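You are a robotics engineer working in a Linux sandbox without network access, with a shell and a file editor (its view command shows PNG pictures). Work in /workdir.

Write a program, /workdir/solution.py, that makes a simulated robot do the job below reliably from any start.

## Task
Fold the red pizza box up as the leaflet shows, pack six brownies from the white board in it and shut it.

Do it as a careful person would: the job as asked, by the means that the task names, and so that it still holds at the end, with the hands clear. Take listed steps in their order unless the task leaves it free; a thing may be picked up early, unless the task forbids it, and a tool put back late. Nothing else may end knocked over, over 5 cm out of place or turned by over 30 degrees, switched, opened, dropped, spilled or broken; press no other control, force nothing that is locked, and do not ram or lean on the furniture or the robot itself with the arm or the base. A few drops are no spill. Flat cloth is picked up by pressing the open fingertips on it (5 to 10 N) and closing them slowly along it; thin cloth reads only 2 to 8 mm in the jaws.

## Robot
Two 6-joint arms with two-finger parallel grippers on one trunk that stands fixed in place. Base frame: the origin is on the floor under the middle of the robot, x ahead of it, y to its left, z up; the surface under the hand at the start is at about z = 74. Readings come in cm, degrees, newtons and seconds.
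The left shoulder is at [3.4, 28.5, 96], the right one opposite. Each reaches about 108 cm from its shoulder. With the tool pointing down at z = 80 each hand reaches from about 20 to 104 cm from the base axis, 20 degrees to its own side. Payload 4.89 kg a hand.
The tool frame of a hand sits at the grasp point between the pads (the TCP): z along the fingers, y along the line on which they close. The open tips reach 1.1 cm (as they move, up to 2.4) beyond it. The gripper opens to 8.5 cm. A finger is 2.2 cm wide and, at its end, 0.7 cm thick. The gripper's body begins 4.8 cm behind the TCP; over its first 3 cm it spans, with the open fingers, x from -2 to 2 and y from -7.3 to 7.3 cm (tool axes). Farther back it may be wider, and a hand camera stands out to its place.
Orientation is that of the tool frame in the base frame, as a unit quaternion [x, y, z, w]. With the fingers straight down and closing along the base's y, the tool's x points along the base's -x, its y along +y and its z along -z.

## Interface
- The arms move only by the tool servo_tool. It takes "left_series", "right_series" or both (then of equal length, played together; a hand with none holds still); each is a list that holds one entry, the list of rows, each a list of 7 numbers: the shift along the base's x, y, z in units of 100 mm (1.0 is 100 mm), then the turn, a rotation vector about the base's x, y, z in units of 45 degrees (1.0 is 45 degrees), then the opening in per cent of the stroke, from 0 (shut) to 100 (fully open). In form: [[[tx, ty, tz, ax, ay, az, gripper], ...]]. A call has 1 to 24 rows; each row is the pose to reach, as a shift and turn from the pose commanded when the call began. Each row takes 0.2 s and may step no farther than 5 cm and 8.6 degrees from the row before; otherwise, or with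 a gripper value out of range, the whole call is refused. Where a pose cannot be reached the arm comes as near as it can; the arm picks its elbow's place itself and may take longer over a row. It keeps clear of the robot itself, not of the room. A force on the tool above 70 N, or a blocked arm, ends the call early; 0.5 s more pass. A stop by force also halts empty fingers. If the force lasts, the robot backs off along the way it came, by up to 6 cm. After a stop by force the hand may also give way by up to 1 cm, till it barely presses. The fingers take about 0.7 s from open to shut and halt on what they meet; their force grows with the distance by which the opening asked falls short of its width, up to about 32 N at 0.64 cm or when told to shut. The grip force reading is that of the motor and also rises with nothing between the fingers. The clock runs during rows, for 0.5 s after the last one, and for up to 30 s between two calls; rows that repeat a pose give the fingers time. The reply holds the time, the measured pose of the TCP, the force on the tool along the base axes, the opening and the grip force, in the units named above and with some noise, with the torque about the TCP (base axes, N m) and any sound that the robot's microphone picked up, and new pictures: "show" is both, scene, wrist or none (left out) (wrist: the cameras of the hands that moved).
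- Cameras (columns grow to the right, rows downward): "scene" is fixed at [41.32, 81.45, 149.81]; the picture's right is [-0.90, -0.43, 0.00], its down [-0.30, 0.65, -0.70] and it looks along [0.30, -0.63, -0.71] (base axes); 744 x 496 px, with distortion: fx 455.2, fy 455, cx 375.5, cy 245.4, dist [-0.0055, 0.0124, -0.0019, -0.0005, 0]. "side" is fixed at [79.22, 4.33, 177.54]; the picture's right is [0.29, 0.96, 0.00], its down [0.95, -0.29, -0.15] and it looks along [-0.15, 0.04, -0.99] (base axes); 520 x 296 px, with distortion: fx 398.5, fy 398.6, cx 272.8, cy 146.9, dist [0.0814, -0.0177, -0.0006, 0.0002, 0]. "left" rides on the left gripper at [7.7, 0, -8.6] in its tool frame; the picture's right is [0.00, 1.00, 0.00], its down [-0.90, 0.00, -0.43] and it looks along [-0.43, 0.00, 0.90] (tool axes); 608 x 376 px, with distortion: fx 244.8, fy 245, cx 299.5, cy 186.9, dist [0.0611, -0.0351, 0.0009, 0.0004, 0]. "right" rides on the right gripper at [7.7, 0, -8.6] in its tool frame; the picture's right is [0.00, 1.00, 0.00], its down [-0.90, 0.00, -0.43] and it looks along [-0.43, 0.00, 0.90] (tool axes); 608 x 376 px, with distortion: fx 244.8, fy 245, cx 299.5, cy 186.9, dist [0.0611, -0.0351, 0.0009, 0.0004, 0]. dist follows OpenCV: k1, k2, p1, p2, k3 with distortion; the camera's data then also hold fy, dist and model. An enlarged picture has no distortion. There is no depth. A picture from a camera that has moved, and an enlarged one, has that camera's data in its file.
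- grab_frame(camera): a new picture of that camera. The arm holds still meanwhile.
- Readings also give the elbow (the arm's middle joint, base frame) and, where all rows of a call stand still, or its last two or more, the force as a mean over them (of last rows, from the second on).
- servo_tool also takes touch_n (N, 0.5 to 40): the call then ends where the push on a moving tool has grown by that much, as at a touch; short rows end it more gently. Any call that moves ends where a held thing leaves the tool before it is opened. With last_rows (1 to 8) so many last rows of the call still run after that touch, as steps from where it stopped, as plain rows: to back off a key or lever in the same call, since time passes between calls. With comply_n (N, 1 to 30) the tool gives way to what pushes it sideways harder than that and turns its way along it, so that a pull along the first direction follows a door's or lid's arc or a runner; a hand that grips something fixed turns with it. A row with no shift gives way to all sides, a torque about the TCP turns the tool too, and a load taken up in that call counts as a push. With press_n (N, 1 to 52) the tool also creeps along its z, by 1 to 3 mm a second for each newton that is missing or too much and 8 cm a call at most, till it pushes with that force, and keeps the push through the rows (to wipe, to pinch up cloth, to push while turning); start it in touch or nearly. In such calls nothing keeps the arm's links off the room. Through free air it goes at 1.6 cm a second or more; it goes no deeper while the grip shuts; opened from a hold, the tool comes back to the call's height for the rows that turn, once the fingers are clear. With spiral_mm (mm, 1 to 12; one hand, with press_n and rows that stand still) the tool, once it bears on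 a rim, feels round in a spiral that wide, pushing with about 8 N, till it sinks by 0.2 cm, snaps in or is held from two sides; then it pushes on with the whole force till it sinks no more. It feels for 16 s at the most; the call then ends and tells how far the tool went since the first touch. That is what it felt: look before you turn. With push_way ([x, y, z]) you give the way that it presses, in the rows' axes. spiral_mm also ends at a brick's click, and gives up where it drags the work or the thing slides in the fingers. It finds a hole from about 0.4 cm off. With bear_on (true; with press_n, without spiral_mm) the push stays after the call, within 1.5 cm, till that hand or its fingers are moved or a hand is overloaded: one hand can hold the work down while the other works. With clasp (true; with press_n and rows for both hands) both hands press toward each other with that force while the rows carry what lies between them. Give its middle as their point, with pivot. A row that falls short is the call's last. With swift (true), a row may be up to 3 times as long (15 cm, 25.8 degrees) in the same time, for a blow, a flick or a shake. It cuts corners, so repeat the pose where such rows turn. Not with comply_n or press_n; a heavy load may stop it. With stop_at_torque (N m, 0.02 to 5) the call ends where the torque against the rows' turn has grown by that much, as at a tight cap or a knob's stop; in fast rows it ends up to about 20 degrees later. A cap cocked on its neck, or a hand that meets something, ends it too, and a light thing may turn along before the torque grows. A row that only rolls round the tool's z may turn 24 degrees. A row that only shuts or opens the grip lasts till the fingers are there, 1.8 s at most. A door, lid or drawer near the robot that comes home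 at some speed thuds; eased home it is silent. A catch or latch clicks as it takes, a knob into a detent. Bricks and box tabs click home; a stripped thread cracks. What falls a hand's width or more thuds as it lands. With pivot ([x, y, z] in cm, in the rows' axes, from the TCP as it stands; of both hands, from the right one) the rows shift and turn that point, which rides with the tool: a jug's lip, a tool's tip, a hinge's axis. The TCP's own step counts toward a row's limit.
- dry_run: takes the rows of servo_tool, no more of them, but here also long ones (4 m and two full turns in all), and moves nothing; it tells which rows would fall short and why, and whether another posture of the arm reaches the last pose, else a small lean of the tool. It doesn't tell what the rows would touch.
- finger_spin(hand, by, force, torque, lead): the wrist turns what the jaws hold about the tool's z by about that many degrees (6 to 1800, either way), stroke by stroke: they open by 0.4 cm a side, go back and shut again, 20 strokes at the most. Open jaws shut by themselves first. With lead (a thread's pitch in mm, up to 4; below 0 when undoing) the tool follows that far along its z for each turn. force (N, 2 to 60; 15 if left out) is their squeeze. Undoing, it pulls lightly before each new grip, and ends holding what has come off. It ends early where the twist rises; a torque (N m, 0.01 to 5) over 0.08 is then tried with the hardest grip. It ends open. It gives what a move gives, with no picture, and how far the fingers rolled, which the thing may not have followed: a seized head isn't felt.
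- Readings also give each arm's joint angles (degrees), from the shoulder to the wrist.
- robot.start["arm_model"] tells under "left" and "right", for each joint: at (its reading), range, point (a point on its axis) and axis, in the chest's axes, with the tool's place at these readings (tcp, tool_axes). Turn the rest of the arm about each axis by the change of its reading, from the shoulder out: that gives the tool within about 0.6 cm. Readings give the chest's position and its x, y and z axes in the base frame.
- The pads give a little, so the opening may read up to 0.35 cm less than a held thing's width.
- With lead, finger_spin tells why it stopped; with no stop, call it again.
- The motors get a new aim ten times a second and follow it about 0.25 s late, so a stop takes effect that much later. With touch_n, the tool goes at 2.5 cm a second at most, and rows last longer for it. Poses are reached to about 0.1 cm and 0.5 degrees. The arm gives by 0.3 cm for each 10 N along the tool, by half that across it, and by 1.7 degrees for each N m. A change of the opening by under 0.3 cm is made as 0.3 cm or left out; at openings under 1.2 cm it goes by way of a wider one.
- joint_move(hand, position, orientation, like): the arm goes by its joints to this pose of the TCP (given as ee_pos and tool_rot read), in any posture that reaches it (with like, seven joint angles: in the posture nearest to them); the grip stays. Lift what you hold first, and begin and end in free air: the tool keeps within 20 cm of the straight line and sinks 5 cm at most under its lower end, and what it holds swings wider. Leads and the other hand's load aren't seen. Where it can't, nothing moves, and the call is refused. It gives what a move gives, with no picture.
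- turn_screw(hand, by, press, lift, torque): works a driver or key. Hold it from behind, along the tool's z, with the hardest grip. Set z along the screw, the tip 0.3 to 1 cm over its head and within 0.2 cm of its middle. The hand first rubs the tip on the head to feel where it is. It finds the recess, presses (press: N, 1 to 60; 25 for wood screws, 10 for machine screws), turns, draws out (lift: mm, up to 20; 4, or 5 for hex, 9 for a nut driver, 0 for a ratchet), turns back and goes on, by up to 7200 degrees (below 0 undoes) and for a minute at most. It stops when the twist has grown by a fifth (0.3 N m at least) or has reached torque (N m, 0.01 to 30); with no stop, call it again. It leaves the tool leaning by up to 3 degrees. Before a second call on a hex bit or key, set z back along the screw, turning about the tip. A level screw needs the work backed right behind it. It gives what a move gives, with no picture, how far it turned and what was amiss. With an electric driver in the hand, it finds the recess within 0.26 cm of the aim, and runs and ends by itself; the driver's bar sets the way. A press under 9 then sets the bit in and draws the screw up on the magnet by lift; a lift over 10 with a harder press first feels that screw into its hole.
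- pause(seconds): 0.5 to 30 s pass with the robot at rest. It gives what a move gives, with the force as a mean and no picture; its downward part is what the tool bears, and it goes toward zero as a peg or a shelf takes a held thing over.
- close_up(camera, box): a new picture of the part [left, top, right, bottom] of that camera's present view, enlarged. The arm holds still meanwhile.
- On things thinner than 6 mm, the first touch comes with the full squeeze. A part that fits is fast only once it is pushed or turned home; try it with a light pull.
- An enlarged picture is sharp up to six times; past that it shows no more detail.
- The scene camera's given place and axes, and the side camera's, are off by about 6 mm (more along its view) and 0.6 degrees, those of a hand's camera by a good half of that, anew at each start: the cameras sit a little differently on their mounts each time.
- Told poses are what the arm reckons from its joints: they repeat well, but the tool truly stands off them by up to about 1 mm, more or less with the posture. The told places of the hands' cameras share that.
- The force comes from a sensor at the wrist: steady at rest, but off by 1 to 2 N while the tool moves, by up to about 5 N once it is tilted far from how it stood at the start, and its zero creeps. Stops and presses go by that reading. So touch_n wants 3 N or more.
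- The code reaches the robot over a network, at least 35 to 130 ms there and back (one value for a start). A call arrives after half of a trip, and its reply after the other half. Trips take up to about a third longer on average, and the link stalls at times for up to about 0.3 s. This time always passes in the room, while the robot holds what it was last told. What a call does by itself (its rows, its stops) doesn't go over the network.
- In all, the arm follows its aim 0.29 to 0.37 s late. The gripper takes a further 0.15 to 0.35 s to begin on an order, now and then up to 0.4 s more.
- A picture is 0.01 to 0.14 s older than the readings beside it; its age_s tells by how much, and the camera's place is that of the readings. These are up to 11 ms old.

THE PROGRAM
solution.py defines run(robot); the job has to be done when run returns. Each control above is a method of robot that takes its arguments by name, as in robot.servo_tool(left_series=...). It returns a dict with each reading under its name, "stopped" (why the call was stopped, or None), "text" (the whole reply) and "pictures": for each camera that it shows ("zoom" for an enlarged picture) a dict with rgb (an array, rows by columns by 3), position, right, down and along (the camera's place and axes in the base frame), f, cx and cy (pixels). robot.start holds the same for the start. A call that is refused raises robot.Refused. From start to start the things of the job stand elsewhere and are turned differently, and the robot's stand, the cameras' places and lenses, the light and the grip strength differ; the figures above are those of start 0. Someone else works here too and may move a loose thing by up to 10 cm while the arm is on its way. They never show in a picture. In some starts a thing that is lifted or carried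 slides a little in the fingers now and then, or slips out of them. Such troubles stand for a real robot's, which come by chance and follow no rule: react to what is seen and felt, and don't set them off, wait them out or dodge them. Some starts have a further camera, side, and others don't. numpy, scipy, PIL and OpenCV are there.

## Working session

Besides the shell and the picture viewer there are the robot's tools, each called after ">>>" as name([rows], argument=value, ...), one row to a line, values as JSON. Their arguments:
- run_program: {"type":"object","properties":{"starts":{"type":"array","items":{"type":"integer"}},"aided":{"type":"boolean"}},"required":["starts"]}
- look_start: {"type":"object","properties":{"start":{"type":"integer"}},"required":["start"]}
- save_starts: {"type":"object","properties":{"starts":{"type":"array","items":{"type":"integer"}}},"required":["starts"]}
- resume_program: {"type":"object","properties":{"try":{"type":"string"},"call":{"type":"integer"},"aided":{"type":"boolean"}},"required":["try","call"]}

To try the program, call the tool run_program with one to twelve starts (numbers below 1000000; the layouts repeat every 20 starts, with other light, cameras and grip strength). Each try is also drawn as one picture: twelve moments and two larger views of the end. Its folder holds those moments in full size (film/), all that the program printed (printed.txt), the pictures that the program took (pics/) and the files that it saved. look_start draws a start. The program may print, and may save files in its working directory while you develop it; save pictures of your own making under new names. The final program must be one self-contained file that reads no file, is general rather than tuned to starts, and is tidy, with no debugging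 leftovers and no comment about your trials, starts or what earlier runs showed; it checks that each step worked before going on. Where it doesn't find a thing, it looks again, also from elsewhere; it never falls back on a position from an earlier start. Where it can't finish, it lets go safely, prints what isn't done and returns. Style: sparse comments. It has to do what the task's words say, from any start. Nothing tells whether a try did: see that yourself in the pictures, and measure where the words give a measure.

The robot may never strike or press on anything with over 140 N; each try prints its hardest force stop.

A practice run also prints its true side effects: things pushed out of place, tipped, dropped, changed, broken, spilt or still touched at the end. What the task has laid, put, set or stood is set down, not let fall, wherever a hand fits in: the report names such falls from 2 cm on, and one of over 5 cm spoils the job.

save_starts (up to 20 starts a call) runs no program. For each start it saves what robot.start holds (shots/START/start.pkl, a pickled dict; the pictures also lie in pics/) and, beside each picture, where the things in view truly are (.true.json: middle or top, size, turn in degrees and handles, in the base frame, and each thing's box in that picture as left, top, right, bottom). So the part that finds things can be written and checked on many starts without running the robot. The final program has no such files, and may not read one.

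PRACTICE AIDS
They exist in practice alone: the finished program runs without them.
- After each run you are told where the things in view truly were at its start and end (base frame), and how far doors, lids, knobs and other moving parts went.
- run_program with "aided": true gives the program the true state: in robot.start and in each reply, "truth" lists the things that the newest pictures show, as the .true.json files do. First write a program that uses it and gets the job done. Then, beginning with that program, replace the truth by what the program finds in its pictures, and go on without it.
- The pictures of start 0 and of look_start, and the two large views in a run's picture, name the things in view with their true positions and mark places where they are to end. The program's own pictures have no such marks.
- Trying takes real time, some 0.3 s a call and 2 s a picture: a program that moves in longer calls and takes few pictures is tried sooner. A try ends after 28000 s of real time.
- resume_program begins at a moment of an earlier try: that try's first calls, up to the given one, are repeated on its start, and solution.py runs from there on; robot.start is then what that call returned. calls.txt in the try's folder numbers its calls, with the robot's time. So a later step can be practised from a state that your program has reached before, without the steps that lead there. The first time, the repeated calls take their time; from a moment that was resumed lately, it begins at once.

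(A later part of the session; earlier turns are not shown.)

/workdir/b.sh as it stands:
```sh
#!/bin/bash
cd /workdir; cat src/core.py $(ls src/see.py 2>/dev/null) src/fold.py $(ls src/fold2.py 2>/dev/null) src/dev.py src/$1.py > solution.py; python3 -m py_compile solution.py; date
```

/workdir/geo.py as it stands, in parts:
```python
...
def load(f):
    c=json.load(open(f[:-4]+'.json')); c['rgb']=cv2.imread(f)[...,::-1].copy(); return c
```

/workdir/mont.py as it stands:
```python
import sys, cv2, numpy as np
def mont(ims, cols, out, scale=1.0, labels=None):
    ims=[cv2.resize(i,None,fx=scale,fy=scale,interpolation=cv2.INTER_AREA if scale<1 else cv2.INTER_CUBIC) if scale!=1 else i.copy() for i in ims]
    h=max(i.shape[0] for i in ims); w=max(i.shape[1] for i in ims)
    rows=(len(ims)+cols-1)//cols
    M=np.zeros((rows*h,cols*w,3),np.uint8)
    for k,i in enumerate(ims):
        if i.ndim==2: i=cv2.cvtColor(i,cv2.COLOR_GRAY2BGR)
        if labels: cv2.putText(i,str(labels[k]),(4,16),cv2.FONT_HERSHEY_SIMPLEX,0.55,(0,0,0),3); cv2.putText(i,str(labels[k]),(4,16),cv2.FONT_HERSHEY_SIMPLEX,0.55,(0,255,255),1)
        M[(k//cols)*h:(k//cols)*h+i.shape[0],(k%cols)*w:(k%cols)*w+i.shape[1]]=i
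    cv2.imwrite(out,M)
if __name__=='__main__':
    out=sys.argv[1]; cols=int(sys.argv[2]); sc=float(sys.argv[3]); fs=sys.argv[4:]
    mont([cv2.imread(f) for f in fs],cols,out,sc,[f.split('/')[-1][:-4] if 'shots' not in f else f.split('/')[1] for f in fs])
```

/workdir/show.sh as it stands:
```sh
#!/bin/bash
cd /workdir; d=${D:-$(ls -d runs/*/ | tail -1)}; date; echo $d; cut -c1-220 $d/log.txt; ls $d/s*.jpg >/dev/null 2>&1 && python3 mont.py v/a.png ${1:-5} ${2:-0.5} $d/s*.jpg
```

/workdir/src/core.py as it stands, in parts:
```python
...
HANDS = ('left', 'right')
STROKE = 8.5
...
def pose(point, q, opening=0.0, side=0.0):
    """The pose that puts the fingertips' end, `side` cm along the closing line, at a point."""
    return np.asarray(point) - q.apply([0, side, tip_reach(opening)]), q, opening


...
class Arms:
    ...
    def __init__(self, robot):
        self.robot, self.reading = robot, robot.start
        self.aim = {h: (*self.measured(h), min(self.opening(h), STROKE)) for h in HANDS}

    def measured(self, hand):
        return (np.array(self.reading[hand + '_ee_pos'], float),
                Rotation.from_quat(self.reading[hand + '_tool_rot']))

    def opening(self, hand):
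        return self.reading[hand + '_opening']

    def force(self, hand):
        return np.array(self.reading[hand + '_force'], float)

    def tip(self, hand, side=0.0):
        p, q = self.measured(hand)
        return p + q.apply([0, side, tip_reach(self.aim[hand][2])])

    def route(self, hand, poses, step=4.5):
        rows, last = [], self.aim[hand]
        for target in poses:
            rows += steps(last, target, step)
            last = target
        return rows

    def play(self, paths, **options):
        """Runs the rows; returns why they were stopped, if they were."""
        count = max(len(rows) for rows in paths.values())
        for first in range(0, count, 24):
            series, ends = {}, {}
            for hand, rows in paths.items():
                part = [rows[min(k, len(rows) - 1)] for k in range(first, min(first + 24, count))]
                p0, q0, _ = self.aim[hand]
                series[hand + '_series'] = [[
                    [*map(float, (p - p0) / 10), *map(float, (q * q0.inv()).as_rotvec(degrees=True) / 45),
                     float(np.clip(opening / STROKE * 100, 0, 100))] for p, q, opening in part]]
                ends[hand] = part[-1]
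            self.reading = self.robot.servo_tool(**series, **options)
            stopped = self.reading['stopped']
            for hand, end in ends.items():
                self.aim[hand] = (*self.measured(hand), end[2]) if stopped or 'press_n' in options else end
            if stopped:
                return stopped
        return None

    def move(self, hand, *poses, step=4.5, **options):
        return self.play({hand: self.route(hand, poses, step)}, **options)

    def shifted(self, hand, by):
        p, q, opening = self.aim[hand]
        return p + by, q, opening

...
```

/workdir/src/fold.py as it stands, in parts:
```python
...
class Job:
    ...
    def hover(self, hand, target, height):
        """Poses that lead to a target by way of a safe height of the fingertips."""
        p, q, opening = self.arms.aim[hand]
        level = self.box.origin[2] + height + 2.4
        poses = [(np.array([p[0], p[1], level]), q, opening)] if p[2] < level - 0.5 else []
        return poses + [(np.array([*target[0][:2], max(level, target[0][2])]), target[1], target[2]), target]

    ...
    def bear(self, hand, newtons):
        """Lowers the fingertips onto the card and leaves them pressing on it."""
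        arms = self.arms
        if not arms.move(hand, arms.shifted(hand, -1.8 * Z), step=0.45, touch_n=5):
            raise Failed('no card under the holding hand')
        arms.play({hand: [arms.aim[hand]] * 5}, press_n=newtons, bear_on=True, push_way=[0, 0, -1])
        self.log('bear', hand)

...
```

```bash
cd /workdir && cat src/fold.py && cat src/dev.py && cat src/m1.py
```

```text
SIDE_U, WALL = 9.65, 4.8
END_V, EAR_V = 10.15, 9.82
FRONT_LENGTH = 10.2
LID_V, LID_LENGTH, WING_U, WING, FLAP = 14.95, 19.3, 9.25, 3.9, 4.0
FINGER = np.array([(0, 0), (0, 0.65), (0.42, 0.65), (0.67, 1.1), (0.67, 3.7)])   # its back: (out, up) from the tip's edge


def finger_on_flap(angle, length, radius, lean):
    """Where the tip's leading edge is (outward, up from the crease) when the finger backs a flap."""
    along, normal = np.array([cosd(angle), sind(angle)]), np.array([sind(angle), -cosd(angle)])
    shape = np.concatenate([np.linspace(a, b, 12) for a, b in zip(FINGER, FINGER[1:])])
    shape = shape[:, :1] * [-cosd(lean), sind(lean)] + shape[:, 1:] * [sind(lean), cosd(lean)]
    if angle > 90 + lean + 60:
        shape = shape[:1]
    near = shape[radius + shape @ along <= length]
    return radius * along + (CARD / 2 - (near @ normal).min()) * normal


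class Job:
    def __init__(self, robot):
        self.robot, self.arms = robot, Arms(robot)
        self.box = None

    def hover(self, hand, target, height):
        """Poses that lead to a target by way of a safe height of the fingertips."""
        p, q, opening = self.arms.aim[hand]
        level = self.box.origin[2] + height + 2.4
        poses = [(np.array([p[0], p[1], level]), q, opening)] if p[2] < level - 0.5 else []
        return poses + [(np.array([*target[0][:2], max(level, target[0][2])]), target[1], target[2]), target]

    def holder_pose(self, hand, u, v, z, lean=30):
        away = -self.box.v if hand == 'right' else self.box.v
        q = upright(np.cross(away, Z), away, lean)
        return pose(self.box.at(u, v, z + 0.9 * sind(lean)), q)

    def bear(self, hand, newtons):
        """Lowers the fingertips onto the card and leaves them pressing on it."""
        arms = self.arms
        if not arms.move(hand, arms.shifted(hand, -1.8 * Z), step=0.45, touch_n=5):
            raise Failed('no card under the holding hand')
        arms.play({hand: [arms.aim[hand]] * 5}, press_n=newtons, bear_on=True, push_way=[0, 0, -1])
        self.log('bear', hand)

    def edge_pose(self, hinge, out, closing, length, z=1.0):
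        side = -PAD * np.sign(closing @ out)
        return pose(hinge + out * (length + 1.1) + (z - CARD / 2) * Z, upright(closing, out, -3), side=side)

    def lift_edge(self, hand, hinge, out, closing, length, push, angle=32, lean=15):
        """From beside a flat flap: pushes on its cut edge and carries it up. Returns the felt hinge."""
        arms, side = self.arms, -PAD * np.sign(closing @ out)
        arms.move(hand, arms.shifted(hand, -1.25 * Z), step=0.25, touch_n=3)
        self.log('table', hand)
        press = dict(press_n=push, push_way=[float(c) for c in -out])
        arms.play({hand: [arms.aim[hand]] * 7}, **press)
        self.log('edge', hand)
        start = arms.tip(hand, side)
        rows = [pose(start + length * sind(a) * Z - out * length * (1 - cosd(a)),
                     upright(closing, out, np.interp(a, [0, 10, angle], [-3, 0, lean])), side=side)
                for a in np.linspace(0, angle, 11)[1:]]
        arms.play({hand: rows}, **press)
        self.log('risen', hand)
        tip = arms.tip(hand, side)
        height = tip[2] - hinge[2] + CARD / 2 * cosd(angle)
        felt = (tip - hinge) @ out - np.sqrt(length ** 2 - height ** 2)
        self.note('felt', felt, (start - hinge) @ out - length)
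        if abs(felt) > 2.0 or arms.force(hand) @ out < 0.4 * push:
            return None
        return hinge + felt * out

    def fold_flap(self, hand, hinge, out, closing, length, peak, hold, push):
        arms, side, lean = self.arms, -PAD * np.sign(closing @ out), 15
        hinge = self.lift_edge(hand, hinge, out, closing, length, push)
        if hinge is None:
            raise Failed('flap slipped')
        q = upright(closing, out, lean)

        def place(point):
            return pose(hinge + point[0] * out + point[1] * Z, q, side=side)

        def on_edge(a, extra):
            return place((length + extra) * np.array([cosd(a), sind(a)]) + CARD / 2 * np.array([sind(a), -cosd(a)]))

        radius = length - 1.2
        rows = [on_edge(a, -0.25) for a in (42, 52, 62, 72, 82, 82)] + [on_edge(68, 0.5), on_edge(45, 1.0)]
        rows += [place([length + 1.0, 1.6]), place([length + 0.6, 1.3])]
        rows += [place(finger_on_flap(a, length, radius, lean)) for a in np.linspace(42, peak, 13)]
        arms.move(hand, *rows)
        self.log('peak', hand)
        arms.wait(hold)
        self.log('held', hand)
        self.snap('peak', hinge)
        arms.move(hand, arms.shifted(hand, (6.5 - arms.tip(hand)[2] + hinge[2]) * Z), step=1.0)

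    def fold_sides(self):
        arms, box = self.arms, self.box
        for sign in (-1, 1):
            hinge, out = box.at(sign * SIDE_U, 1.0, CARD / 2), sign * box.u
            paths = {'left': arms.route('left', self.hover('left', self.edge_pose(hinge, out, box.u, WALL), 7))}
            if sign < 0:
                paths['right'] = arms.route('right', self.hover('right', self.holder_pose('right', 0, -3.5, 1.2), 7))
            arms.play(paths)
            if sign < 0:
                self.bear('right', 45)
            self.fold_flap('left', hinge, out, box.u, WALL, 133, 5, 15)
            self.snap('side', hinge)

    def ear_path(self, su, sv, closing, peak=140):
        """The fingertips' sweep round the crease of the ear at corner (su, sv)."""
        box, q = self.box, upright(closing)
        poses = []
        for a in (-28, *np.linspace(0, peak, 11)):
            u = SIDE_U + np.interp(a, [0, 60], [1.0, 0.4]) - 3.8 * sind(a) + 1.45 * cosd(a)
            v = EAR_V + 3.8 * cosd(a) + 1.45 * sind(a)
            poses.append(pose(box.at(su * u, sv * v, 2.4), q))
        return poses

    def fold_ears(self, hand, sv, closing, other=None):
        arms = self.arms
        for su in (1, -1):
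            path = self.ear_path(su, sv, closing)
            paths = {hand: arms.route(hand, self.hover(hand, path[0], 7))}
            arms.play(paths)
            arms.move(hand, *path[1:], *[path[-1]] * 10)
            self.log('ear', hand)
            self.snap('ear', self.box.at(su * SIDE_U, sv * EAR_V, 2))
            arms.move(hand, path[-3], (path[-3][0] + 4.6 * Z, *path[-3][1:]))

    def swap_to_front(self):
        arms, box = self.arms, self.box
        right = pose(box.at(12.5, -14, 7), upright(box.v))
        arms.play({'right': arms.route('right', self.hover('right', right, 7)),
                   'left': arms.route('left', self.hover('left', self.holder_pose('left', 0, 6.5, 7, 20), 7))})
        arms.move('left', self.holder_pose('left', 0, 6.5, 1.2, 20))
        self.bear('left', 30)

    def raise_front(self):
        arms, box, hand = self.arms, self.box, 'right'
        hinge, out, lean = box.at(0, -END_V, CARD / 2), -box.v, 15
        arms.move(hand, *self.hover(hand, self.edge_pose(hinge, out, box.v, FRONT_LENGTH), 7))
        felt = self.lift_edge(hand, hinge, out, box.v, FRONT_LENGTH, 8, angle=28)
        if felt is None:
            raise Failed('front slipped')
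        self.snap('front lifted', hinge)
        q = upright(box.v, out, lean)

        def on_edge(a, extra):
            r = FRONT_LENGTH + extra
            return pose(felt + (r * cosd(a) + CARD / 2 * sind(a)) * out + (r * sind(a) - CARD / 2 * cosd(a)) * Z, q, side=PAD)

        arms.move(hand, *[on_edge(a, -0.15) for a in np.arange(34, 89, 6)], on_edge(88, -0.15))
        self.log('front up', hand)
        self.snap('front up', hinge)
        arms.move(hand, on_edge(75, 0), on_edge(60, 0.6), on_edge(40, 1.5))
        self.snap('front rest', hinge)

    def roll_front(self):
        arms, box, hand = self.arms, self.box, 'right'
        hinge, out, wide = box.at(0, -END_V, CARD / 2), -box.v, 5.0

        def inner_finger(outward, up, lean, edge, opening=wide):
            return pose(hinge + outward * out + up * Z, upright(box.v, out, lean), opening, opening / 2 + edge)

        rows = [inner_finger(*finger_on_flap(a, FRONT_LENGTH, 8.6, 15), 15, PAD) for a in np.linspace(35, 90, 9)]
        arms.move(hand, (rows[0][0] + 1.0 * out, *rows[0][1:]))
        arms.move(hand, *rows)
        self.log('front 90', hand); self.snap('front 90', hinge)
        rows = []
        for a in np.linspace(0, 140, 15)[1:]:
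            knee = np.array([-0.65 * sind(a / 2), WALL + 0.65 * cosd(a / 2)])
            point = knee + 3.2 * np.array([-sind(a), cosd(a)]) + CARD / 2 * np.array([cosd(a), sind(a)])
            rows.append(inner_finger(*point, np.interp(a, [0, 90], [15, 0]), np.interp(a, [70, 110], [PAD, 0])))
        for part in (rows[:5], rows[5:9], rows[9:12], rows[12:]):
            arms.move(hand, *part)
            self.log('roll', hand); self.snap('roll', hinge)
        middle = box.at(0, -EAR_V)
        for opening, z in ((3.4, 2.0), (2.2, 1.5), (1.3, 1.3), (0, 1.3)):
            arms.move(hand, *[pose(middle + z * Z, upright(box.v), opening)] * 4)
            self.log('pinch', hand); self.snap('pinch', hinge)
        arms.move(hand, *[(*arms.aim[hand][:2], 4.0)] * 3)
        arms.move(hand, arms.shifted(hand, 7 * Z))
        self.snap('done', hinge)


np.set_printoptions(precision=2, suppress=True, linewidth=200)
_LOG = open('log.txt', 'w', buffering=1)
_SHORT = {'left side': 'LS', 'right side': 'RS', 'left front ear': 'LF', 'right front ear': 'RF', 'left back ear': 'LB', 'right back ear': 'RB', 'front wall': 'FW', 'wall top': 'TOP', 'inner wall': 'IN', 'back wall': 'BW', 'lid': 'LID', 'left lid wing': 'LW', 'right lid wing': 'RW'}
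def _proj(c, P):
    d = np.asarray(P, float) - c['position']; z = max(d @ c['along'], 1e-3)
    return c['cx'] + c['f'] * (d @ c['right']) / z, c['cy'] + c['f'] * (d @ c['down']) / z
class Dev(Job):
    snaps = True
    cam = 'scene'
    half = 17
    def note(self, *a): print('   ', *[np.round(x, 2) if isinstance(x, (float, np.ndarray)) else x for x in a], file=_LOG)
    def log(self, tag, hand):
        a = self.arms; b = self.box; r = a.reading
        F = a.force(hand) @ np.column_stack([b.u, b.v, Z])
        extra = [l[:150] for l in r['text'].split('\n')[1:] if not l.startswith(('left', 'right', 'chest', 'stopped in', 'truth'))]
        print(f"{r['time']:.0f} {tag} {hand[0]} tip={b.local(a.tip(hand))} F={np.round(F,1)} op={a.opening(hand)} gf={r[hand+'_finger_force']}", (r['stopped'] or '')[:60], *extra, file=_LOG)
    def snap(self, tag, P, cam=None, force=False):
        if not (self.snaps or force): return
        cam = cam or self.cam
        if not hasattr(self, 'cams'): self.cams = {}; self.nsnap = 0
        if cam in HANDS:
            r = self.robot.grab_frame(camera=cam); pic = r['pictures'][cam]
        else:
            if cam not in self.cams:
                self.cams[cam] = self.robot.start.get('pictures', {}).get(cam) or self.robot.grab_frame(camera=cam)['pictures'][cam]
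            c = self.cams[cam]; u, v = _proj(c, P); w = self.half * c['f'] / np.linalg.norm(P - c['position'])
            H, W = c['rgb'].shape[:2]; h = w * H / W; u = np.clip(u, w, W - w); v = np.clip(v, h, H - h)
            r = self.robot.close_up(camera=cam, box=[int(max(0, u - w)), int(max(0, v - h)), int(min(W, u + w)), int(min(H, v + h))]); pic = r['pictures']['zoom']
        self.truth = r.get('truth') or []
        self.nsnap += 1
        cv2.imwrite(f"s{self.nsnap:02d}_{tag.replace(' ', '_')}.jpg", pic['rgb'][..., ::-1])
        ang = ' '.join(f"{_SHORT.get(t['name'][14:], t['name'][14:])}={t['now']:.0f}" for t in self.truth if t['name'].startswith('red pizza box') and 'now' in t and abs(t['now']) > 0.9)
        bx = [(t['centre'], t['yaw'], t['tilt']) for t in self.truth if t['name'] == 'red pizza box']
        print(f"    [{self.nsnap}] {tag}: {ang} {bx}", file=_LOG)
    def true_box(self, truth=None):
        T = {t['name']: t for t in (truth or self.truth)}
        b = T['red pizza box']; c = np.array(b['centre'][:2]); a = np.radians(b['yaw']); num = den = 0
        for k, t in T.items():
            if k.startswith('red') and 'pivot' in t:
                d = np.array(t['pivot'][:2]) - c; v = d @ [-np.sin(a), np.cos(a)]; u = d @ [np.cos(a), np.sin(a)]
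                if ('wall' in k or k.endswith('lid')): num += -u * v; den += v * v
                elif 'side' in k: num += u * v; den += u * u
        a += np.clip(num / max(den, 1), -0.009, 0.009)
        self.box = Frame(c[0], c[1], np.degrees(a), 74.0)
        self.note('box', self.box.origin, float(self.box.yaw))

def dev_start(robot, grips=None):
    if 'left_ee_pos' not in robot.start:
        robot.start.update({k: v for k, v in robot.pause(seconds=0.5).items() if k != 'pictures'})
    job = Dev(robot)
    for h in HANDS:
        if job.arms.opening(h) < 0.3: job.arms.aim[h] = (*job.arms.aim[h][:2], 0.0)
    return job
def run(robot):
    job = dev_start(robot)
    job.true_box(robot.start['truth'])
    try:
        job.fold_sides()
        job.true_box()
        job.fold_ears('left', 1, job.box.u)
        job.swap_to_front()
        job.fold_ears('right', -1, job.box.v)
        job.snap('ears', job.box.at(0, 0))
        job.true_box()
        job.raise_front()
        job.true_box()
        job.roll_front()
    except Failed as e:
        job.note('FAILED', str(e)); job.snap('failed', job.box.at(0, 0))
```

```bash
cd /workdir; ls runs; cat runs/011*/log.txt | head -40
```

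```text
002_start4
003_start4
004_start4
005_start4
006_start4
007_start4
008_start4
009_start4
010_start4
011_start4
0 F [-5.21  0.26  1.  ] tip [-7.45 -0.01  3.06] tq 17.3 FRz 42.8 None
    at 126.9 [([69.1, 15.8, 74.1], 7.0, 0)]
end F [-5.21  0.26  1.  ] tip [-7.45 -0.01  3.06] tq 17.3 FRz 42.8 None
    rest 68.8 [([69.1, 15.8, 74.1], 7.0, 0)]
5 F [-3.89  0.3   2.4 ] tip [-7.44 -0.    3.08] tq 16.7 FRz 43.0 None
    at 126.7 [([69.1, 15.8, 74.1], 7.0, 0)]
end F [-4.09  0.32  2.5 ] tip [-7.44 -0.    3.07] tq 17.5 FRz 43.1 None
    rest 74.5 [([69.1, 15.8, 74.1], 7.0, 0)]
10 F [-3.66 -0.24  2.4 ] tip [-7.45 -0.04  3.09] tq 16.0 FRz 43.3 None
    at 126.7 [([69.1, 15.8, 74.1], 7.0, 0)]
end F [-3.55 -0.15  2.6 ] tip [-7.45 -0.04  3.09] tq 16.1 FRz 43.2 None
    rest 75.1 [([69.1, 15.8, 74.1], 7.0, 0)]
20 F [-4.  -0.5  2.6] tip [-7.41 -0.02  3.08] tq 17.5 FRz 43.5 None
    at 126.8 [([69.1, 15.8, 74.1], 7.0, 0)]
end F [-3.52  0.05  2.8 ] tip [-7.39 -0.01  3.08] tq 16.6 FRz 43.4 None
    rest 75.2 [([69.1, 15.8, 74.1], 7.0, 0)]
40 F [-3.31 -0.68  2.1 ] tip [-7.44 -0.03  3.11] tq 14.4 FRz 43.4 None
    at 126.3 [([69.1, 15.8, 74.1], 7.0, 0)]
end F [-3.29 -0.49  2.  ] tip [-7.43 -0.03  3.11] tq 14.2 FRz 43.2 None
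    rest 75.2 [([69.1, 15.8, 74.1], 7.0, 0)]
80 F [-4.48 -1.14  2.3 ] tip [-7.39 -0.03  3.07] tq 18.3 FRz 43.3 None
    at 126.9 [([69.1, 15.8, 74.1], 7.0, 0)]
end F [-4.08 -0.38  2.3 ] tip [-7.36 -0.    3.07] tq 17.2 FRz 43.1 None
    rest 75.2 [([69.1, 15.9, 74.1], 7.0, 0)]
160 F [-4.18  0.43  2.4 ] tip [-7.42  0.01  3.06] tq 17.5 FRz 42.7 None
    at 126.7 [([69.1, 15.9, 74.1], 7.0, 0)]
end F [-3.56  0.56  2.1 ] tip [-7.4   0.    3.06] tq 15.1 FRz 42.7 None
    rest 75.2 [([69.1, 15.9, 74.1], 7.0, 0)]
    later 75.2 [([69.1, 15.9, 74.1], 7.0, 0)]
    later 75.2 [([69.1, 15.9, 74.1], 7.0, 0)]
```

>>> run_program(starts=[11,4], aided=true)

```text
start 11: the program ran to its end; ended at 100 s after 46 calls; force stops 1, the hardest at 75 N; side effects: cake box is still touched; picture: runs/012_start11/film.png
truly, at the start (base frame, cm): red pizza box middle [62.8, 26.2, 74.1], turned -5.0 degrees; brownie middle [57.7, -6.5, 76.2], turned 89.0 degrees; red pizza box inside top [62.8, 26.4, 74.3], turned -5.0 degrees; brownie middle [57.7, -14.5, 76.2], turned 86.0 degrees; brownie middle [65.7, -6.5, 76.2], turned 93.0 degrees; brownie middle [65.7, -14.5, 76.2], turned 96.0 degrees; brownie middle [73.7, -14.4, 76.2], turned 87.0 degrees; brownie middle [73.7, -6.4, 76.2], turned 94.0 degrees; skinning box front clip middle [67.0, -30.1, 74.6], turned to 0.0 degrees (shut 0.0, open 90.0); skinning box right clip middle [56.7, -37.5, 74.6], turned to 0.0 degrees (shut 0.0, open 90.0); skinning box lid middle [67.0, -37.5, 75.7], turned -180.0 degrees; red pizza box left front ear middle [49.8, 14.4, 74.1], turned to -0.0 degrees (shut 90.0, open 0.0); red pizza box left side middle [50.8, 27.1, 74.1], turned to 0.0 degrees (shut 90.0, open 0.0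); skinning box back clip middle [67.0, -44.8, 74.6], turned to 0.0 degrees (shut 0.0, open 90.0); red pizza box front wall middle [61.8, 13.6, 74.1], turned to -0.0 degrees (shut 90.0, open 0.0); red pizza box wall top middle [61.6, 10.9, 74.1], turned to -0.0 degrees (shut 90.0, open 0.0)
truly, at the end (base frame, cm): red pizza box middle [62.2, 30.1, 74.1], turned -9.0 degrees; brownie middle [57.7, -6.5, 76.2], turned 89.0 degrees; red pizza box inside top [62.2, 30.2, 74.3], turned -9.0 degrees; brownie middle [57.7, -14.5, 76.2], turned 86.0 degrees; brownie middle [65.7, -6.5, 76.2], turned 93.0 degrees; brownie middle [65.7, -14.5, 76.2], turned 96.0 degrees; brownie middle [73.7, -14.4, 76.2], turned 87.0 degrees; brownie middle [73.7, -6.4, 76.2], turned 94.0 degrees; red pizza box inner wall middle [59.5, 12.3, 74.2], turned to -0.0 degrees (shut 90.0, open 0.0); red pizza box wall top middle [59.9, 14.9, 74.2], turned to 0.3 degrees (shut 90.0, open 0.0); red pizza box back wall middle [64.1, 42.5, 74.1], turned to 0.0 degrees (shut 90.0, open 0.0); red pizza box front wall middle [60.3, 17.6, 74.2], turned to 0.4 degrees (shut 90.0, open 0.0); red pizza box right back ear middle [71.3, 39.4, 77.0], turned to 74.0 degrees (shut 90.0, open 0.0); red pizza box right side middle [72.2, 28.5, 76.5], turned to 79.0 degrees (shut 90.0, open 0.0); red pizza box left back ear middle [55.6, 41.6, 77.5], turned to 78.0 degrees (shut 90.0, open 0.0); red pizza box right front ear middle [68.7, 16.8, 76.8], turned to 36.2 degrees (shut 90.0, open 0.0)
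truly, parts that move: skinning box front clip turns from 0 (shut) to 90 (open) degrees: 0 at the start, 0 to 0 on the way, 0 at the end; skinning box right clip turns from 0 (shut) to 90 (open) degrees: 0 at the start, 0 to 0 on the way, 0 at the end; red pizza box left front ear turns from 90 (shut) to 0 (open) degrees: -0 at the start, -3 to 0.1 on the way, -1.1 at the end; red pizza box left side turns from 90 (shut) to 0 (open) degrees: 0 at the start, 0 to 135.9 on the way, 64.4 at the end; skinning box back clip turns from 0 (shut) to 90 (open) degrees: 0 at the start, 0 to 0 on the way, 0 at the end; red pizza box front wall turns from 90 (shut) to 0 (open) degrees: -0 at the start, -0 to 0.4 on the way, 0.4 at the end; red pizza box wall top turns from 90 (shut) to 0 (open) degrees: -0 at the start, -0 to 0.3 on the way, 0.3 at the end; red pizza box left back ear turns from 90 (shut) to 0 (open) degrees: 0 at the start, -3 to 142.3 on the way, 78 at the end

start 4: the program ran to its end; ended at 12 s after 7 calls; force stops 1, the hardest at 70 N; side effects: cake box is still touched; cake box left side is still touched; picture: runs/012_start4/film.png
truly, at the start (base frame, cm): red pizza box middle [68.6, 15.7, 74.1], turned 7.0 degrees; brownie middle [71.5, -24.5, 76.2], turned 86.0 degrees; red pizza box inside top [68.5, 15.9, 74.3], turned 7.0 degrees; brownie middle [64.7, -15.4, 76.2], turned 79.0 degrees; brownie middle [63.5, -23.3, 76.2], turned 76.0 degrees; brownie middle [80.5, -17.8, 76.2], turned 84.0 degrees; brownie middle [72.6, -16.6, 76.2], turned 83.0 degrees; brownie middle [79.4, -25.7, 76.2], turned 77.0 degrees; skinning box right clip middle [56.7, -42.5, 74.6], turned to 0.0 degrees (shut 0.0, open 90.0);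 skinning box front clip middle [67.0, -35.1, 74.6], turned to 0.0 degrees (shut 0.0, open 90.0); red pizza box left side middle [56.6, 14.2, 74.1], turned to 0.0 degrees (shut 90.0, open 0.0); skinning box lid middle [67.0, -42.5, 75.7], turned -180.0 degrees; white board middle [72.0, -20.6, 74.5], turned -99.0 degrees; red pizza box left back ear middle [55.0, 26.6, 74.1], turned to 0.0 degrees (shut 90.0, open 0.0); red pizza box left front ear middle [58.2, 1.6, 74.1], turned to -0.0 degrees (shut 90.0, open 0.0); skinning box back clip middle [67.0, -49.9, 74.6], turned to 0.0 degrees (shut 0.0, open 90.0)
truly, at the end (base frame, cm): red pizza box middle [68.9, 15.8, 74.1], turned 7.0 degrees; brownie middle [71.5, -24.5, 76.2], turned 86.0 degrees; red pizza box inside top [68.9, 15.9, 74.3], turned 7.0 degrees; brownie middle [64.7, -15.4, 76.2], turned 79.0 degrees; brownie middle [63.5, -23.3, 76.2], turned 76.0 degrees; brownie middle [80.5, -17.8, 76.2], turned 84.0 degrees; brownie middle [72.6, -16.6, 76.2], turned 83.0 degrees; brownie middle [79.4, -25.7, 76.2], turned 77.0 degrees; red pizza box left side middle [57.0, 14.3, 74.2], turned to 0.0 degrees (shut 90.0, open 0.0); red pizza box front wall middle [70.5, 3.3, 74.2], turned to 0.1 degrees (shut 90.0, open 0.0); red pizza box wall top middle [70.8, 0.6, 74.2], turned to -0.0 degrees (shut 90.0, open 0.0); red pizza box left back ear middle [55.5, 26.7, 74.2], turned to 0.1 degrees (shut 90.0, open 0.0); red pizza box right side middle [80.9, 17.3, 74.2], turned to 0.1 degrees (shut 90.0, open 0.0); red pizza box inner wall middle [71.1, -2.1, 74.2], turned to -0.0 degrees (shut 90.0, open 0.0); red pizza box left front ear middle [58.5, 1.7, 74.2], turned to 0.1 degrees (shut 90.0, open 0.0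); red pizza box right front ear middle [82.5, 4.6, 74.2], turned to 0.1 degrees (shut 90.0, open 0.0)
truly, parts that move: skinning box right clip turns from 0 (shut) to 90 (open) degrees: 0 at the start, 0 to 0 on the way, 0 at the end; skinning box front clip turns from 0 (shut) to 90 (open) degrees: 0 at the start, 0 to 0 on the way, 0 at the end; red pizza box left side turns from 90 (shut) to 0 (open) degrees: 0 at the start, 0 to 0 on the way, 0 at the end; red pizza box left back ear turns from 90 (shut) to 0 (open) degrees: 0 at the start, 0 to 0.1 on the way, 0.1 at the end; red pizza box left front ear turns from 90 (shut) to 0 (open) degrees: -0 at the start, -0 to 0.1 on the way, 0.1 at the end; skinning box back clip turns from 0 (shut) to 90 (open) degrees: 0 at the start, 0 to 0 on the way, 0 at the end; red pizza box front wall turns from 90 (shut) to 0 (open) degrees: -0 at the start, -0 to 0.1 on the way, 0.1 at the end; red pizza box wall top turns from 90 (shut) to 0 (open) degrees: -0 at the start, -0 to -0 on the way, -0 at the end
```

```bash
cd /workdir; cat runs/012_start4/log.txt; cat runs/012_start4/calls.txt | cut -c1-250; D=runs/012_start11/ ./show.sh 5 0.5; cat runs/012_start11/calls.txt | cut -c1-200
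```

```text
    box [68.6 15.7 74. ] 7.13
7 bear r tip=[-0.02 -3.47  0.76] F=[-15.2  -3.1  45.2] op=0.0 gf=24.7 
9 table l tip=[-16.3    1.05   0.01] F=[ 0.1 -0.4  1.2] op=0.0 gf=27.5 stopped in row 6 (left hand): the force on the tool changed 
11 edge l tip=[-14.91   1.08   0.  ] F=[-11.4   2.5   4.4] op=0.0 gf=27.9 
12 risen l tip=[-14.72   1.09   0.02] F=[-1.3  1.   3.3] op=0.0 gf=27.4 stopped in row 2 (right hand): the force on the tool passed  stops so far: 1, the hardest at 70 N
    felt -0.41 -0.22
    FAILED flap slipped
    [1] failed:  [([68.9, 15.8, 74.1], 7.0, 0)]
1 3.7 s servo_tool
2 5.2 s servo_tool
3 6.9 s servo_tool
4 9.0 s servo_tool
5 11.2 s servo_tool
6 12.1 s servo_tool
7 12.2 s close_up
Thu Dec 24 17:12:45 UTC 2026
runs/012_start11/
    box [62.8 26.2 74. ] -4.49
7 bear r tip=[-0.04 -3.53  0.79] F=[-11.   -7.7  44. ] op=0.0 gf=22.9 
10 table l tip=[-16.27   0.93  -0.2 ] F=[0.1 0.5 0.5] op=0.0 gf=26.7 
12 edge l tip=[-14.84   1.03  -0.25] F=[-12.1   2.5   2.3] op=0.0 gf=26.0 
14 risen l tip=[-13.7    1.09   2.05] F=[-13.6   3.    3.3] op=0.0 gf=26.6 
    felt -0.87 -0.29
20 peak l tip=[-6.83  0.82  2.87] F=[-6.4 -1.2  3.5] op=0.0 gf=26.4 
25 held l tip=[-6.81  0.84  2.86] F=[-5.5 -0.8  3.7] op=0.0 gf=26.8 
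    [1] peak: LS=136 LF=-3 LB=-3 [([63.2, 26.2, 74.1], -5.0, 0)]
    [2] side: LS=79 LF=-1 LB=-1 [([63.2, 26.2, 74.1], -5.0, 0)]
31 table l tip=[16.67  0.93 -0.1 ] F=[0.1 0.2 1.3] op=0.0 gf=27.4 
33 edge l tip=[15.31  0.93 -0.02] F=[13.4 -0.3  0.5] op=0.0 gf=26.8 
36 risen l tip=[14.34  0.98  2.43] F=[12.9  2.2  1.7] op=0.0 gf=26.5 
    felt -0.01 0.18
41 peak l tip=[7.73 0.94 2.71] F=[7.7 0.1 2. ] op=0.0 gf=26.6 
47 held l tip=[7.68 0.95 2.7 ] F=[6.5 0.4 1.6] op=0.0 gf=26.6 
    [3] peak: RS=136 LS=79 RF=-3 RB=-2 LF=-1 [([63.2, 26.3, 74.1], -5.0, 0)]
    [4] side: RS=79 LS=79 LF=-1 RF=-1 RB=-1 [([63.2, 26.3, 74.1], -5.0, 0)]
    box [63.2 26.3 74. ] -4.86
55 ear l tip=[5.97 7.78 2.15] F=[-0.3  1.2  0.3] op=0.0 gf=26.5 
    [5] ear: RB=135 RS=79 LS=79 LF=-1 RF=-1 [([63.2, 26.3, 74.1], -5.0, 0)]
64 ear l tip=[-6.99  7.74  2.21] F=[0.2 0.8 0. ] op=0.0 gf=26.5 
    [6] ear: LB=142 LS=75 RS=75 LF=-1 RF=-1 [([63.2, 26.3, 74.1], -5.0, 0)]
74 bear l tip=[-0.5   6.34  0.5 ] F=[-7.4 -2.6 30.8] op=0.0 gf=23.2 
81 ear r tip=[ 7.15 -8.67  0.86] F=[  4.8 -29.7  19.2] op=0.0 gf=24.3 
    [7] ear: RF=69 RB=74 RS=92 LB=78 [([62.0, 29.8, 74.1], -9.0, 0)]
89 ear r tip=[-6.4  -7.78  2.38] F=[ 0.1 -0.9  0. ] op=0.0 gf=24.9  stops so far: 1, the hardest at 75 N
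    [8] ear: LF=-1 RB=74 RS=79 LB=78 [([62.1, 29.8, 74.1], -9.0, 0)]
    [9] ears: RB=74 LF=-1 RS=79 LB=78 [([62.1, 29.8, 74.1], -9.0, 0)]
    box [62.1 29.8 74. ] -8.59
95 table r tip=[  0.03 -22.07   0.04] F=[ 0.3 -0.6  0.4] op=0.0 gf=25.4 stopped in row 6 (right hand): the force on the tool changed stops so far: 1, the hardest at 75 N
97 edge r tip=[  0.04 -20.67   0.05] F=[ 0.1 -0.7 -0.5] op=0.0 gf=25.0  stops so far: 1, the hardest at 75 N
100 risen r tip=[  0.03 -17.63   4.54] F=[-1.  -0.9  0.2] op=0.0 gf=25.3  stops so far: 1, the hardest at 75 N
    felt -2.23 -0.36
    FAILED front slipped
    [10] failed: RB=74 RS=79 LB=78 RF=36 [([62.2, 30.1, 74.1], -9.0, 0)]
1 3.7 s servo_tool
2 5.2 s servo_tool
3 6.8 s servo_tool
4 9.6 s servo_tool
5 11.7 s servo_tool
6 14.3 s servo_tool
7 19.6 s servo_tool
8 25.2 s pause
9 25.3 s close_up
10 26.9 s servo_tool
11 26.9 s close_up
12 29.4 s servo_tool
13 31.3 s servo_tool
14 33.4 s servo_tool
15 36.1 s servo_tool
16 41.4 s servo_tool
17 47.0 s pause
18 47.1 s close_up
19 48.6 s servo_tool
20 48.7 s close_up
21 50.4 s servo_tool
22 55.3 s servo_tool
23 55.4 s close_up
24 56.7 s servo_tool
25 58.8 s servo_tool
26 63.7 s servo_tool
27 63.8 s close_up
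28 65.1 s servo_tool
29 69.6 s servo_tool
30 70.7 s servo_tool
31 72.0 s servo_tool
32 73.7 s servo_tool
33 75.9 s servo_tool
34 80.8 s servo_tool
35 80.9 s close_up
36 82.2 s servo_tool
37 84.5 s servo_tool
38 89.3 s servo_tool
39 89.5 s close_up
40 90.8 s servo_tool
41 90.9 s close_up
42 92.8 s servo_tool
43 94.8 s servo_tool
44 96.8 s servo_tool
45 99.5 s servo_tool
46 99.7 s close_up
```

View /workdir/v/a.png

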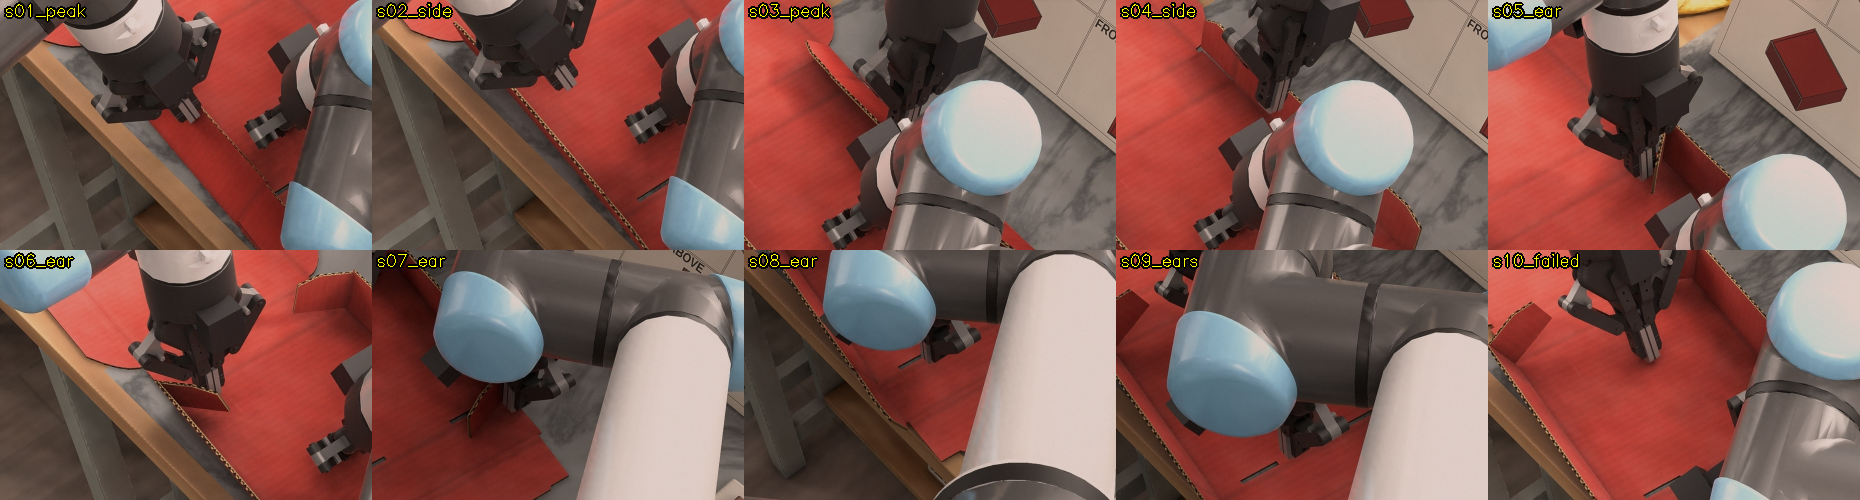

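```bash
cd /workdir && ls -la --time-style=full-iso runs/012_start11 runs/012_start4 | cut -c30-120; cat runs/012_start11/printed.txt | head; ls runs/012_start11/film
```

```text
4096 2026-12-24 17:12:36.577755636 +0000 .
4096 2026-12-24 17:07:26.129744289 +0000 ..
 923 1970-01-01 00:00:00.000000000 +0000 calls.txt
4096 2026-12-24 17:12:36.569755635 +0000 film
5059 1970-01-01 00:00:00.000000000 +0000 film.png
2422 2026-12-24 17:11:58.140526042 +0000 log.txt
4096 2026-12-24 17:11:58.125078043 +0000 pics
   0 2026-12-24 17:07:26.499009063 +0000 printed.txt
9895 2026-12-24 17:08:32.153478950 +0000 s01_peak.jpg
9345 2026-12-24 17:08:37.891399728 +0000 s02_side.jpg
7491 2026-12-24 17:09:34.799106836 +0000 s03_peak.jpg
8159 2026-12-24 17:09:40.215067713 +0000 s04_side.jpg
9115 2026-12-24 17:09:58.679608652 +0000 s05_ear.jpg
7950 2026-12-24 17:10:22.598407166 +0000 s06_ear.jpg
5104 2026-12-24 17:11:06.152143060 +0000 s07_ear.jpg
6464 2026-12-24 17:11:29.961196541 +0000 s08_ear.jpg
7317 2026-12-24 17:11:34.822295822 +0000 s09_ears.jpg
6371 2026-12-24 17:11:58.140526042 +0000 s10_failed.jpg
7631 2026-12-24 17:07:25.826775433 +0000 solution.py



4096 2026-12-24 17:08:35.881746838 +0000 .
4096 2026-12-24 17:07:26.129744289 +0000 ..
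 134 1970-01-01 00:00:00.000000000 +0000 calls.txt
4096 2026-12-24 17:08:35.873746838 +0000 film
1006 1970-01-01 00:00:00.000000000 +0000 film.png
 571 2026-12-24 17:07:58.464605698 +0000 log.txt
4096 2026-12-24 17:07:58.445129559 +0000 pics
   0 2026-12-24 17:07:26.805744314 +0000 printed.txt
7793 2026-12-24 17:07:58.464605698 +0000 s01_failed.jpg
7631 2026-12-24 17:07:26.135922454 +0000 solution.py
00_0s.png
01_5s.png
02_20s.png
03_25s.png
04_31s.png
05_47s.png
06_55s.png
07_70s.png
08_76s.png
09_82s.png
10_95s.png
11_100s.png
```

View /workdir/runs/012_start11/film.png

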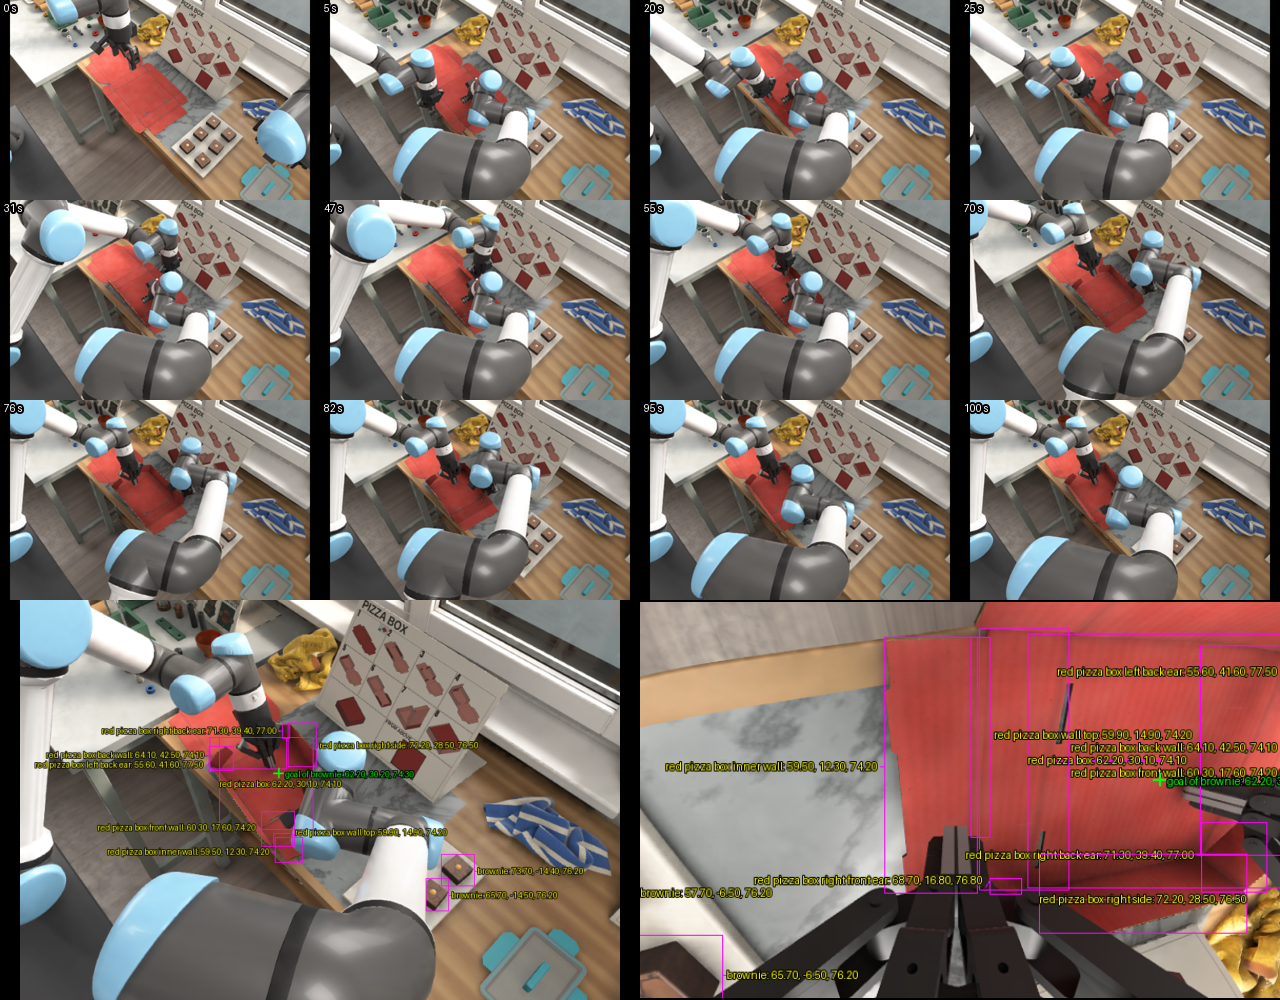

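```bash
cd /workdir && python3 - <<'EOF'
import re
s=open('src/core.py').read()
s=s.replace('''        self.aim = {h: (*self.measured(h), min(self.opening(h), STROKE)) for h in HANDS}
''','''        self.aim = {h: (*self.unloaded(h), min(self.opening(h), STROKE)) for h in HANDS}
        self.unsure = set(HANDS)
''')
s=s.replace('''    def opening(self, hand):''','''    def unloaded(self, hand):
        """The pose that the arm is told: the measured one less what it gives under its load."""
        (p, q), force = self.measured(hand), self.force(hand)
        if np.linalg.norm(force) < 4:
            return p, q
        along = q.apply(Z)
        twist = Rotation.from_rotvec(-1.7 * np.array(self.reading[hand + '_torque']), degrees=True)
        return p - 0.015 * (force + (force @ along) * along), twist * q

    def opening(self, hand):''')
s=s.replace('''            for hand, end in ends.items():
                self.aim[hand] = (*self.measured(hand), end[2]) if stopped or 'press_n' in options else end
''','''            self.aim.update(ends)
            if stopped or 'press_n' in options:
                self.unsure.update(HANDS if stopped else ends)
            for hand in list(self.unsure):
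                self.aim[hand] = (*self.unloaded(hand), self.aim[hand][2])
                if np.linalg.norm(self.force(hand)) < 4:
                    self.unsure.remove(hand)
''')
open('src/core.py','w').write(s)
s=open('src/fold.py').read()
s=s.replace('''        start = arms.tip(hand, side)
        rows = [pose(start + length''','''        start = arms.tip(hand, side) + arms.aim[hand][0] - arms.measured(hand)[0]
        rows = [pose(start + length''')
s=s.replace("self.bear('right', 45)","self.bear('right', 36)")
s=s.replace('''        arms.play({'right': arms.route('right', self.hover('right', right, 7)),''','''        arms.move('right', arms.shifted('right', 4 * Z))
        arms.play({'right': arms.route('right', self.hover('right', right, 7)),''')
open('src/fold.py','w').write(s)
s=open('src/dev.py').read()
s=s.replace("""op={a.opening(hand)} gf={r[hand+'_finger_force']}",""","""op={a.opening(hand)} gf={r[hand+'_finger_force']} oF={np.round(a.force(HANDS[hand=='left']) @ np.column_stack([b.u, b.v, Z]),0)}",""")
s=s.replace("'stopped in', 'truth'","'stopped in', 'truth', 'stops so'")
open('src/dev.py','w').write(s)
EOF
./b.sh m1
```

```text
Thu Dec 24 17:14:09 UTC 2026
```

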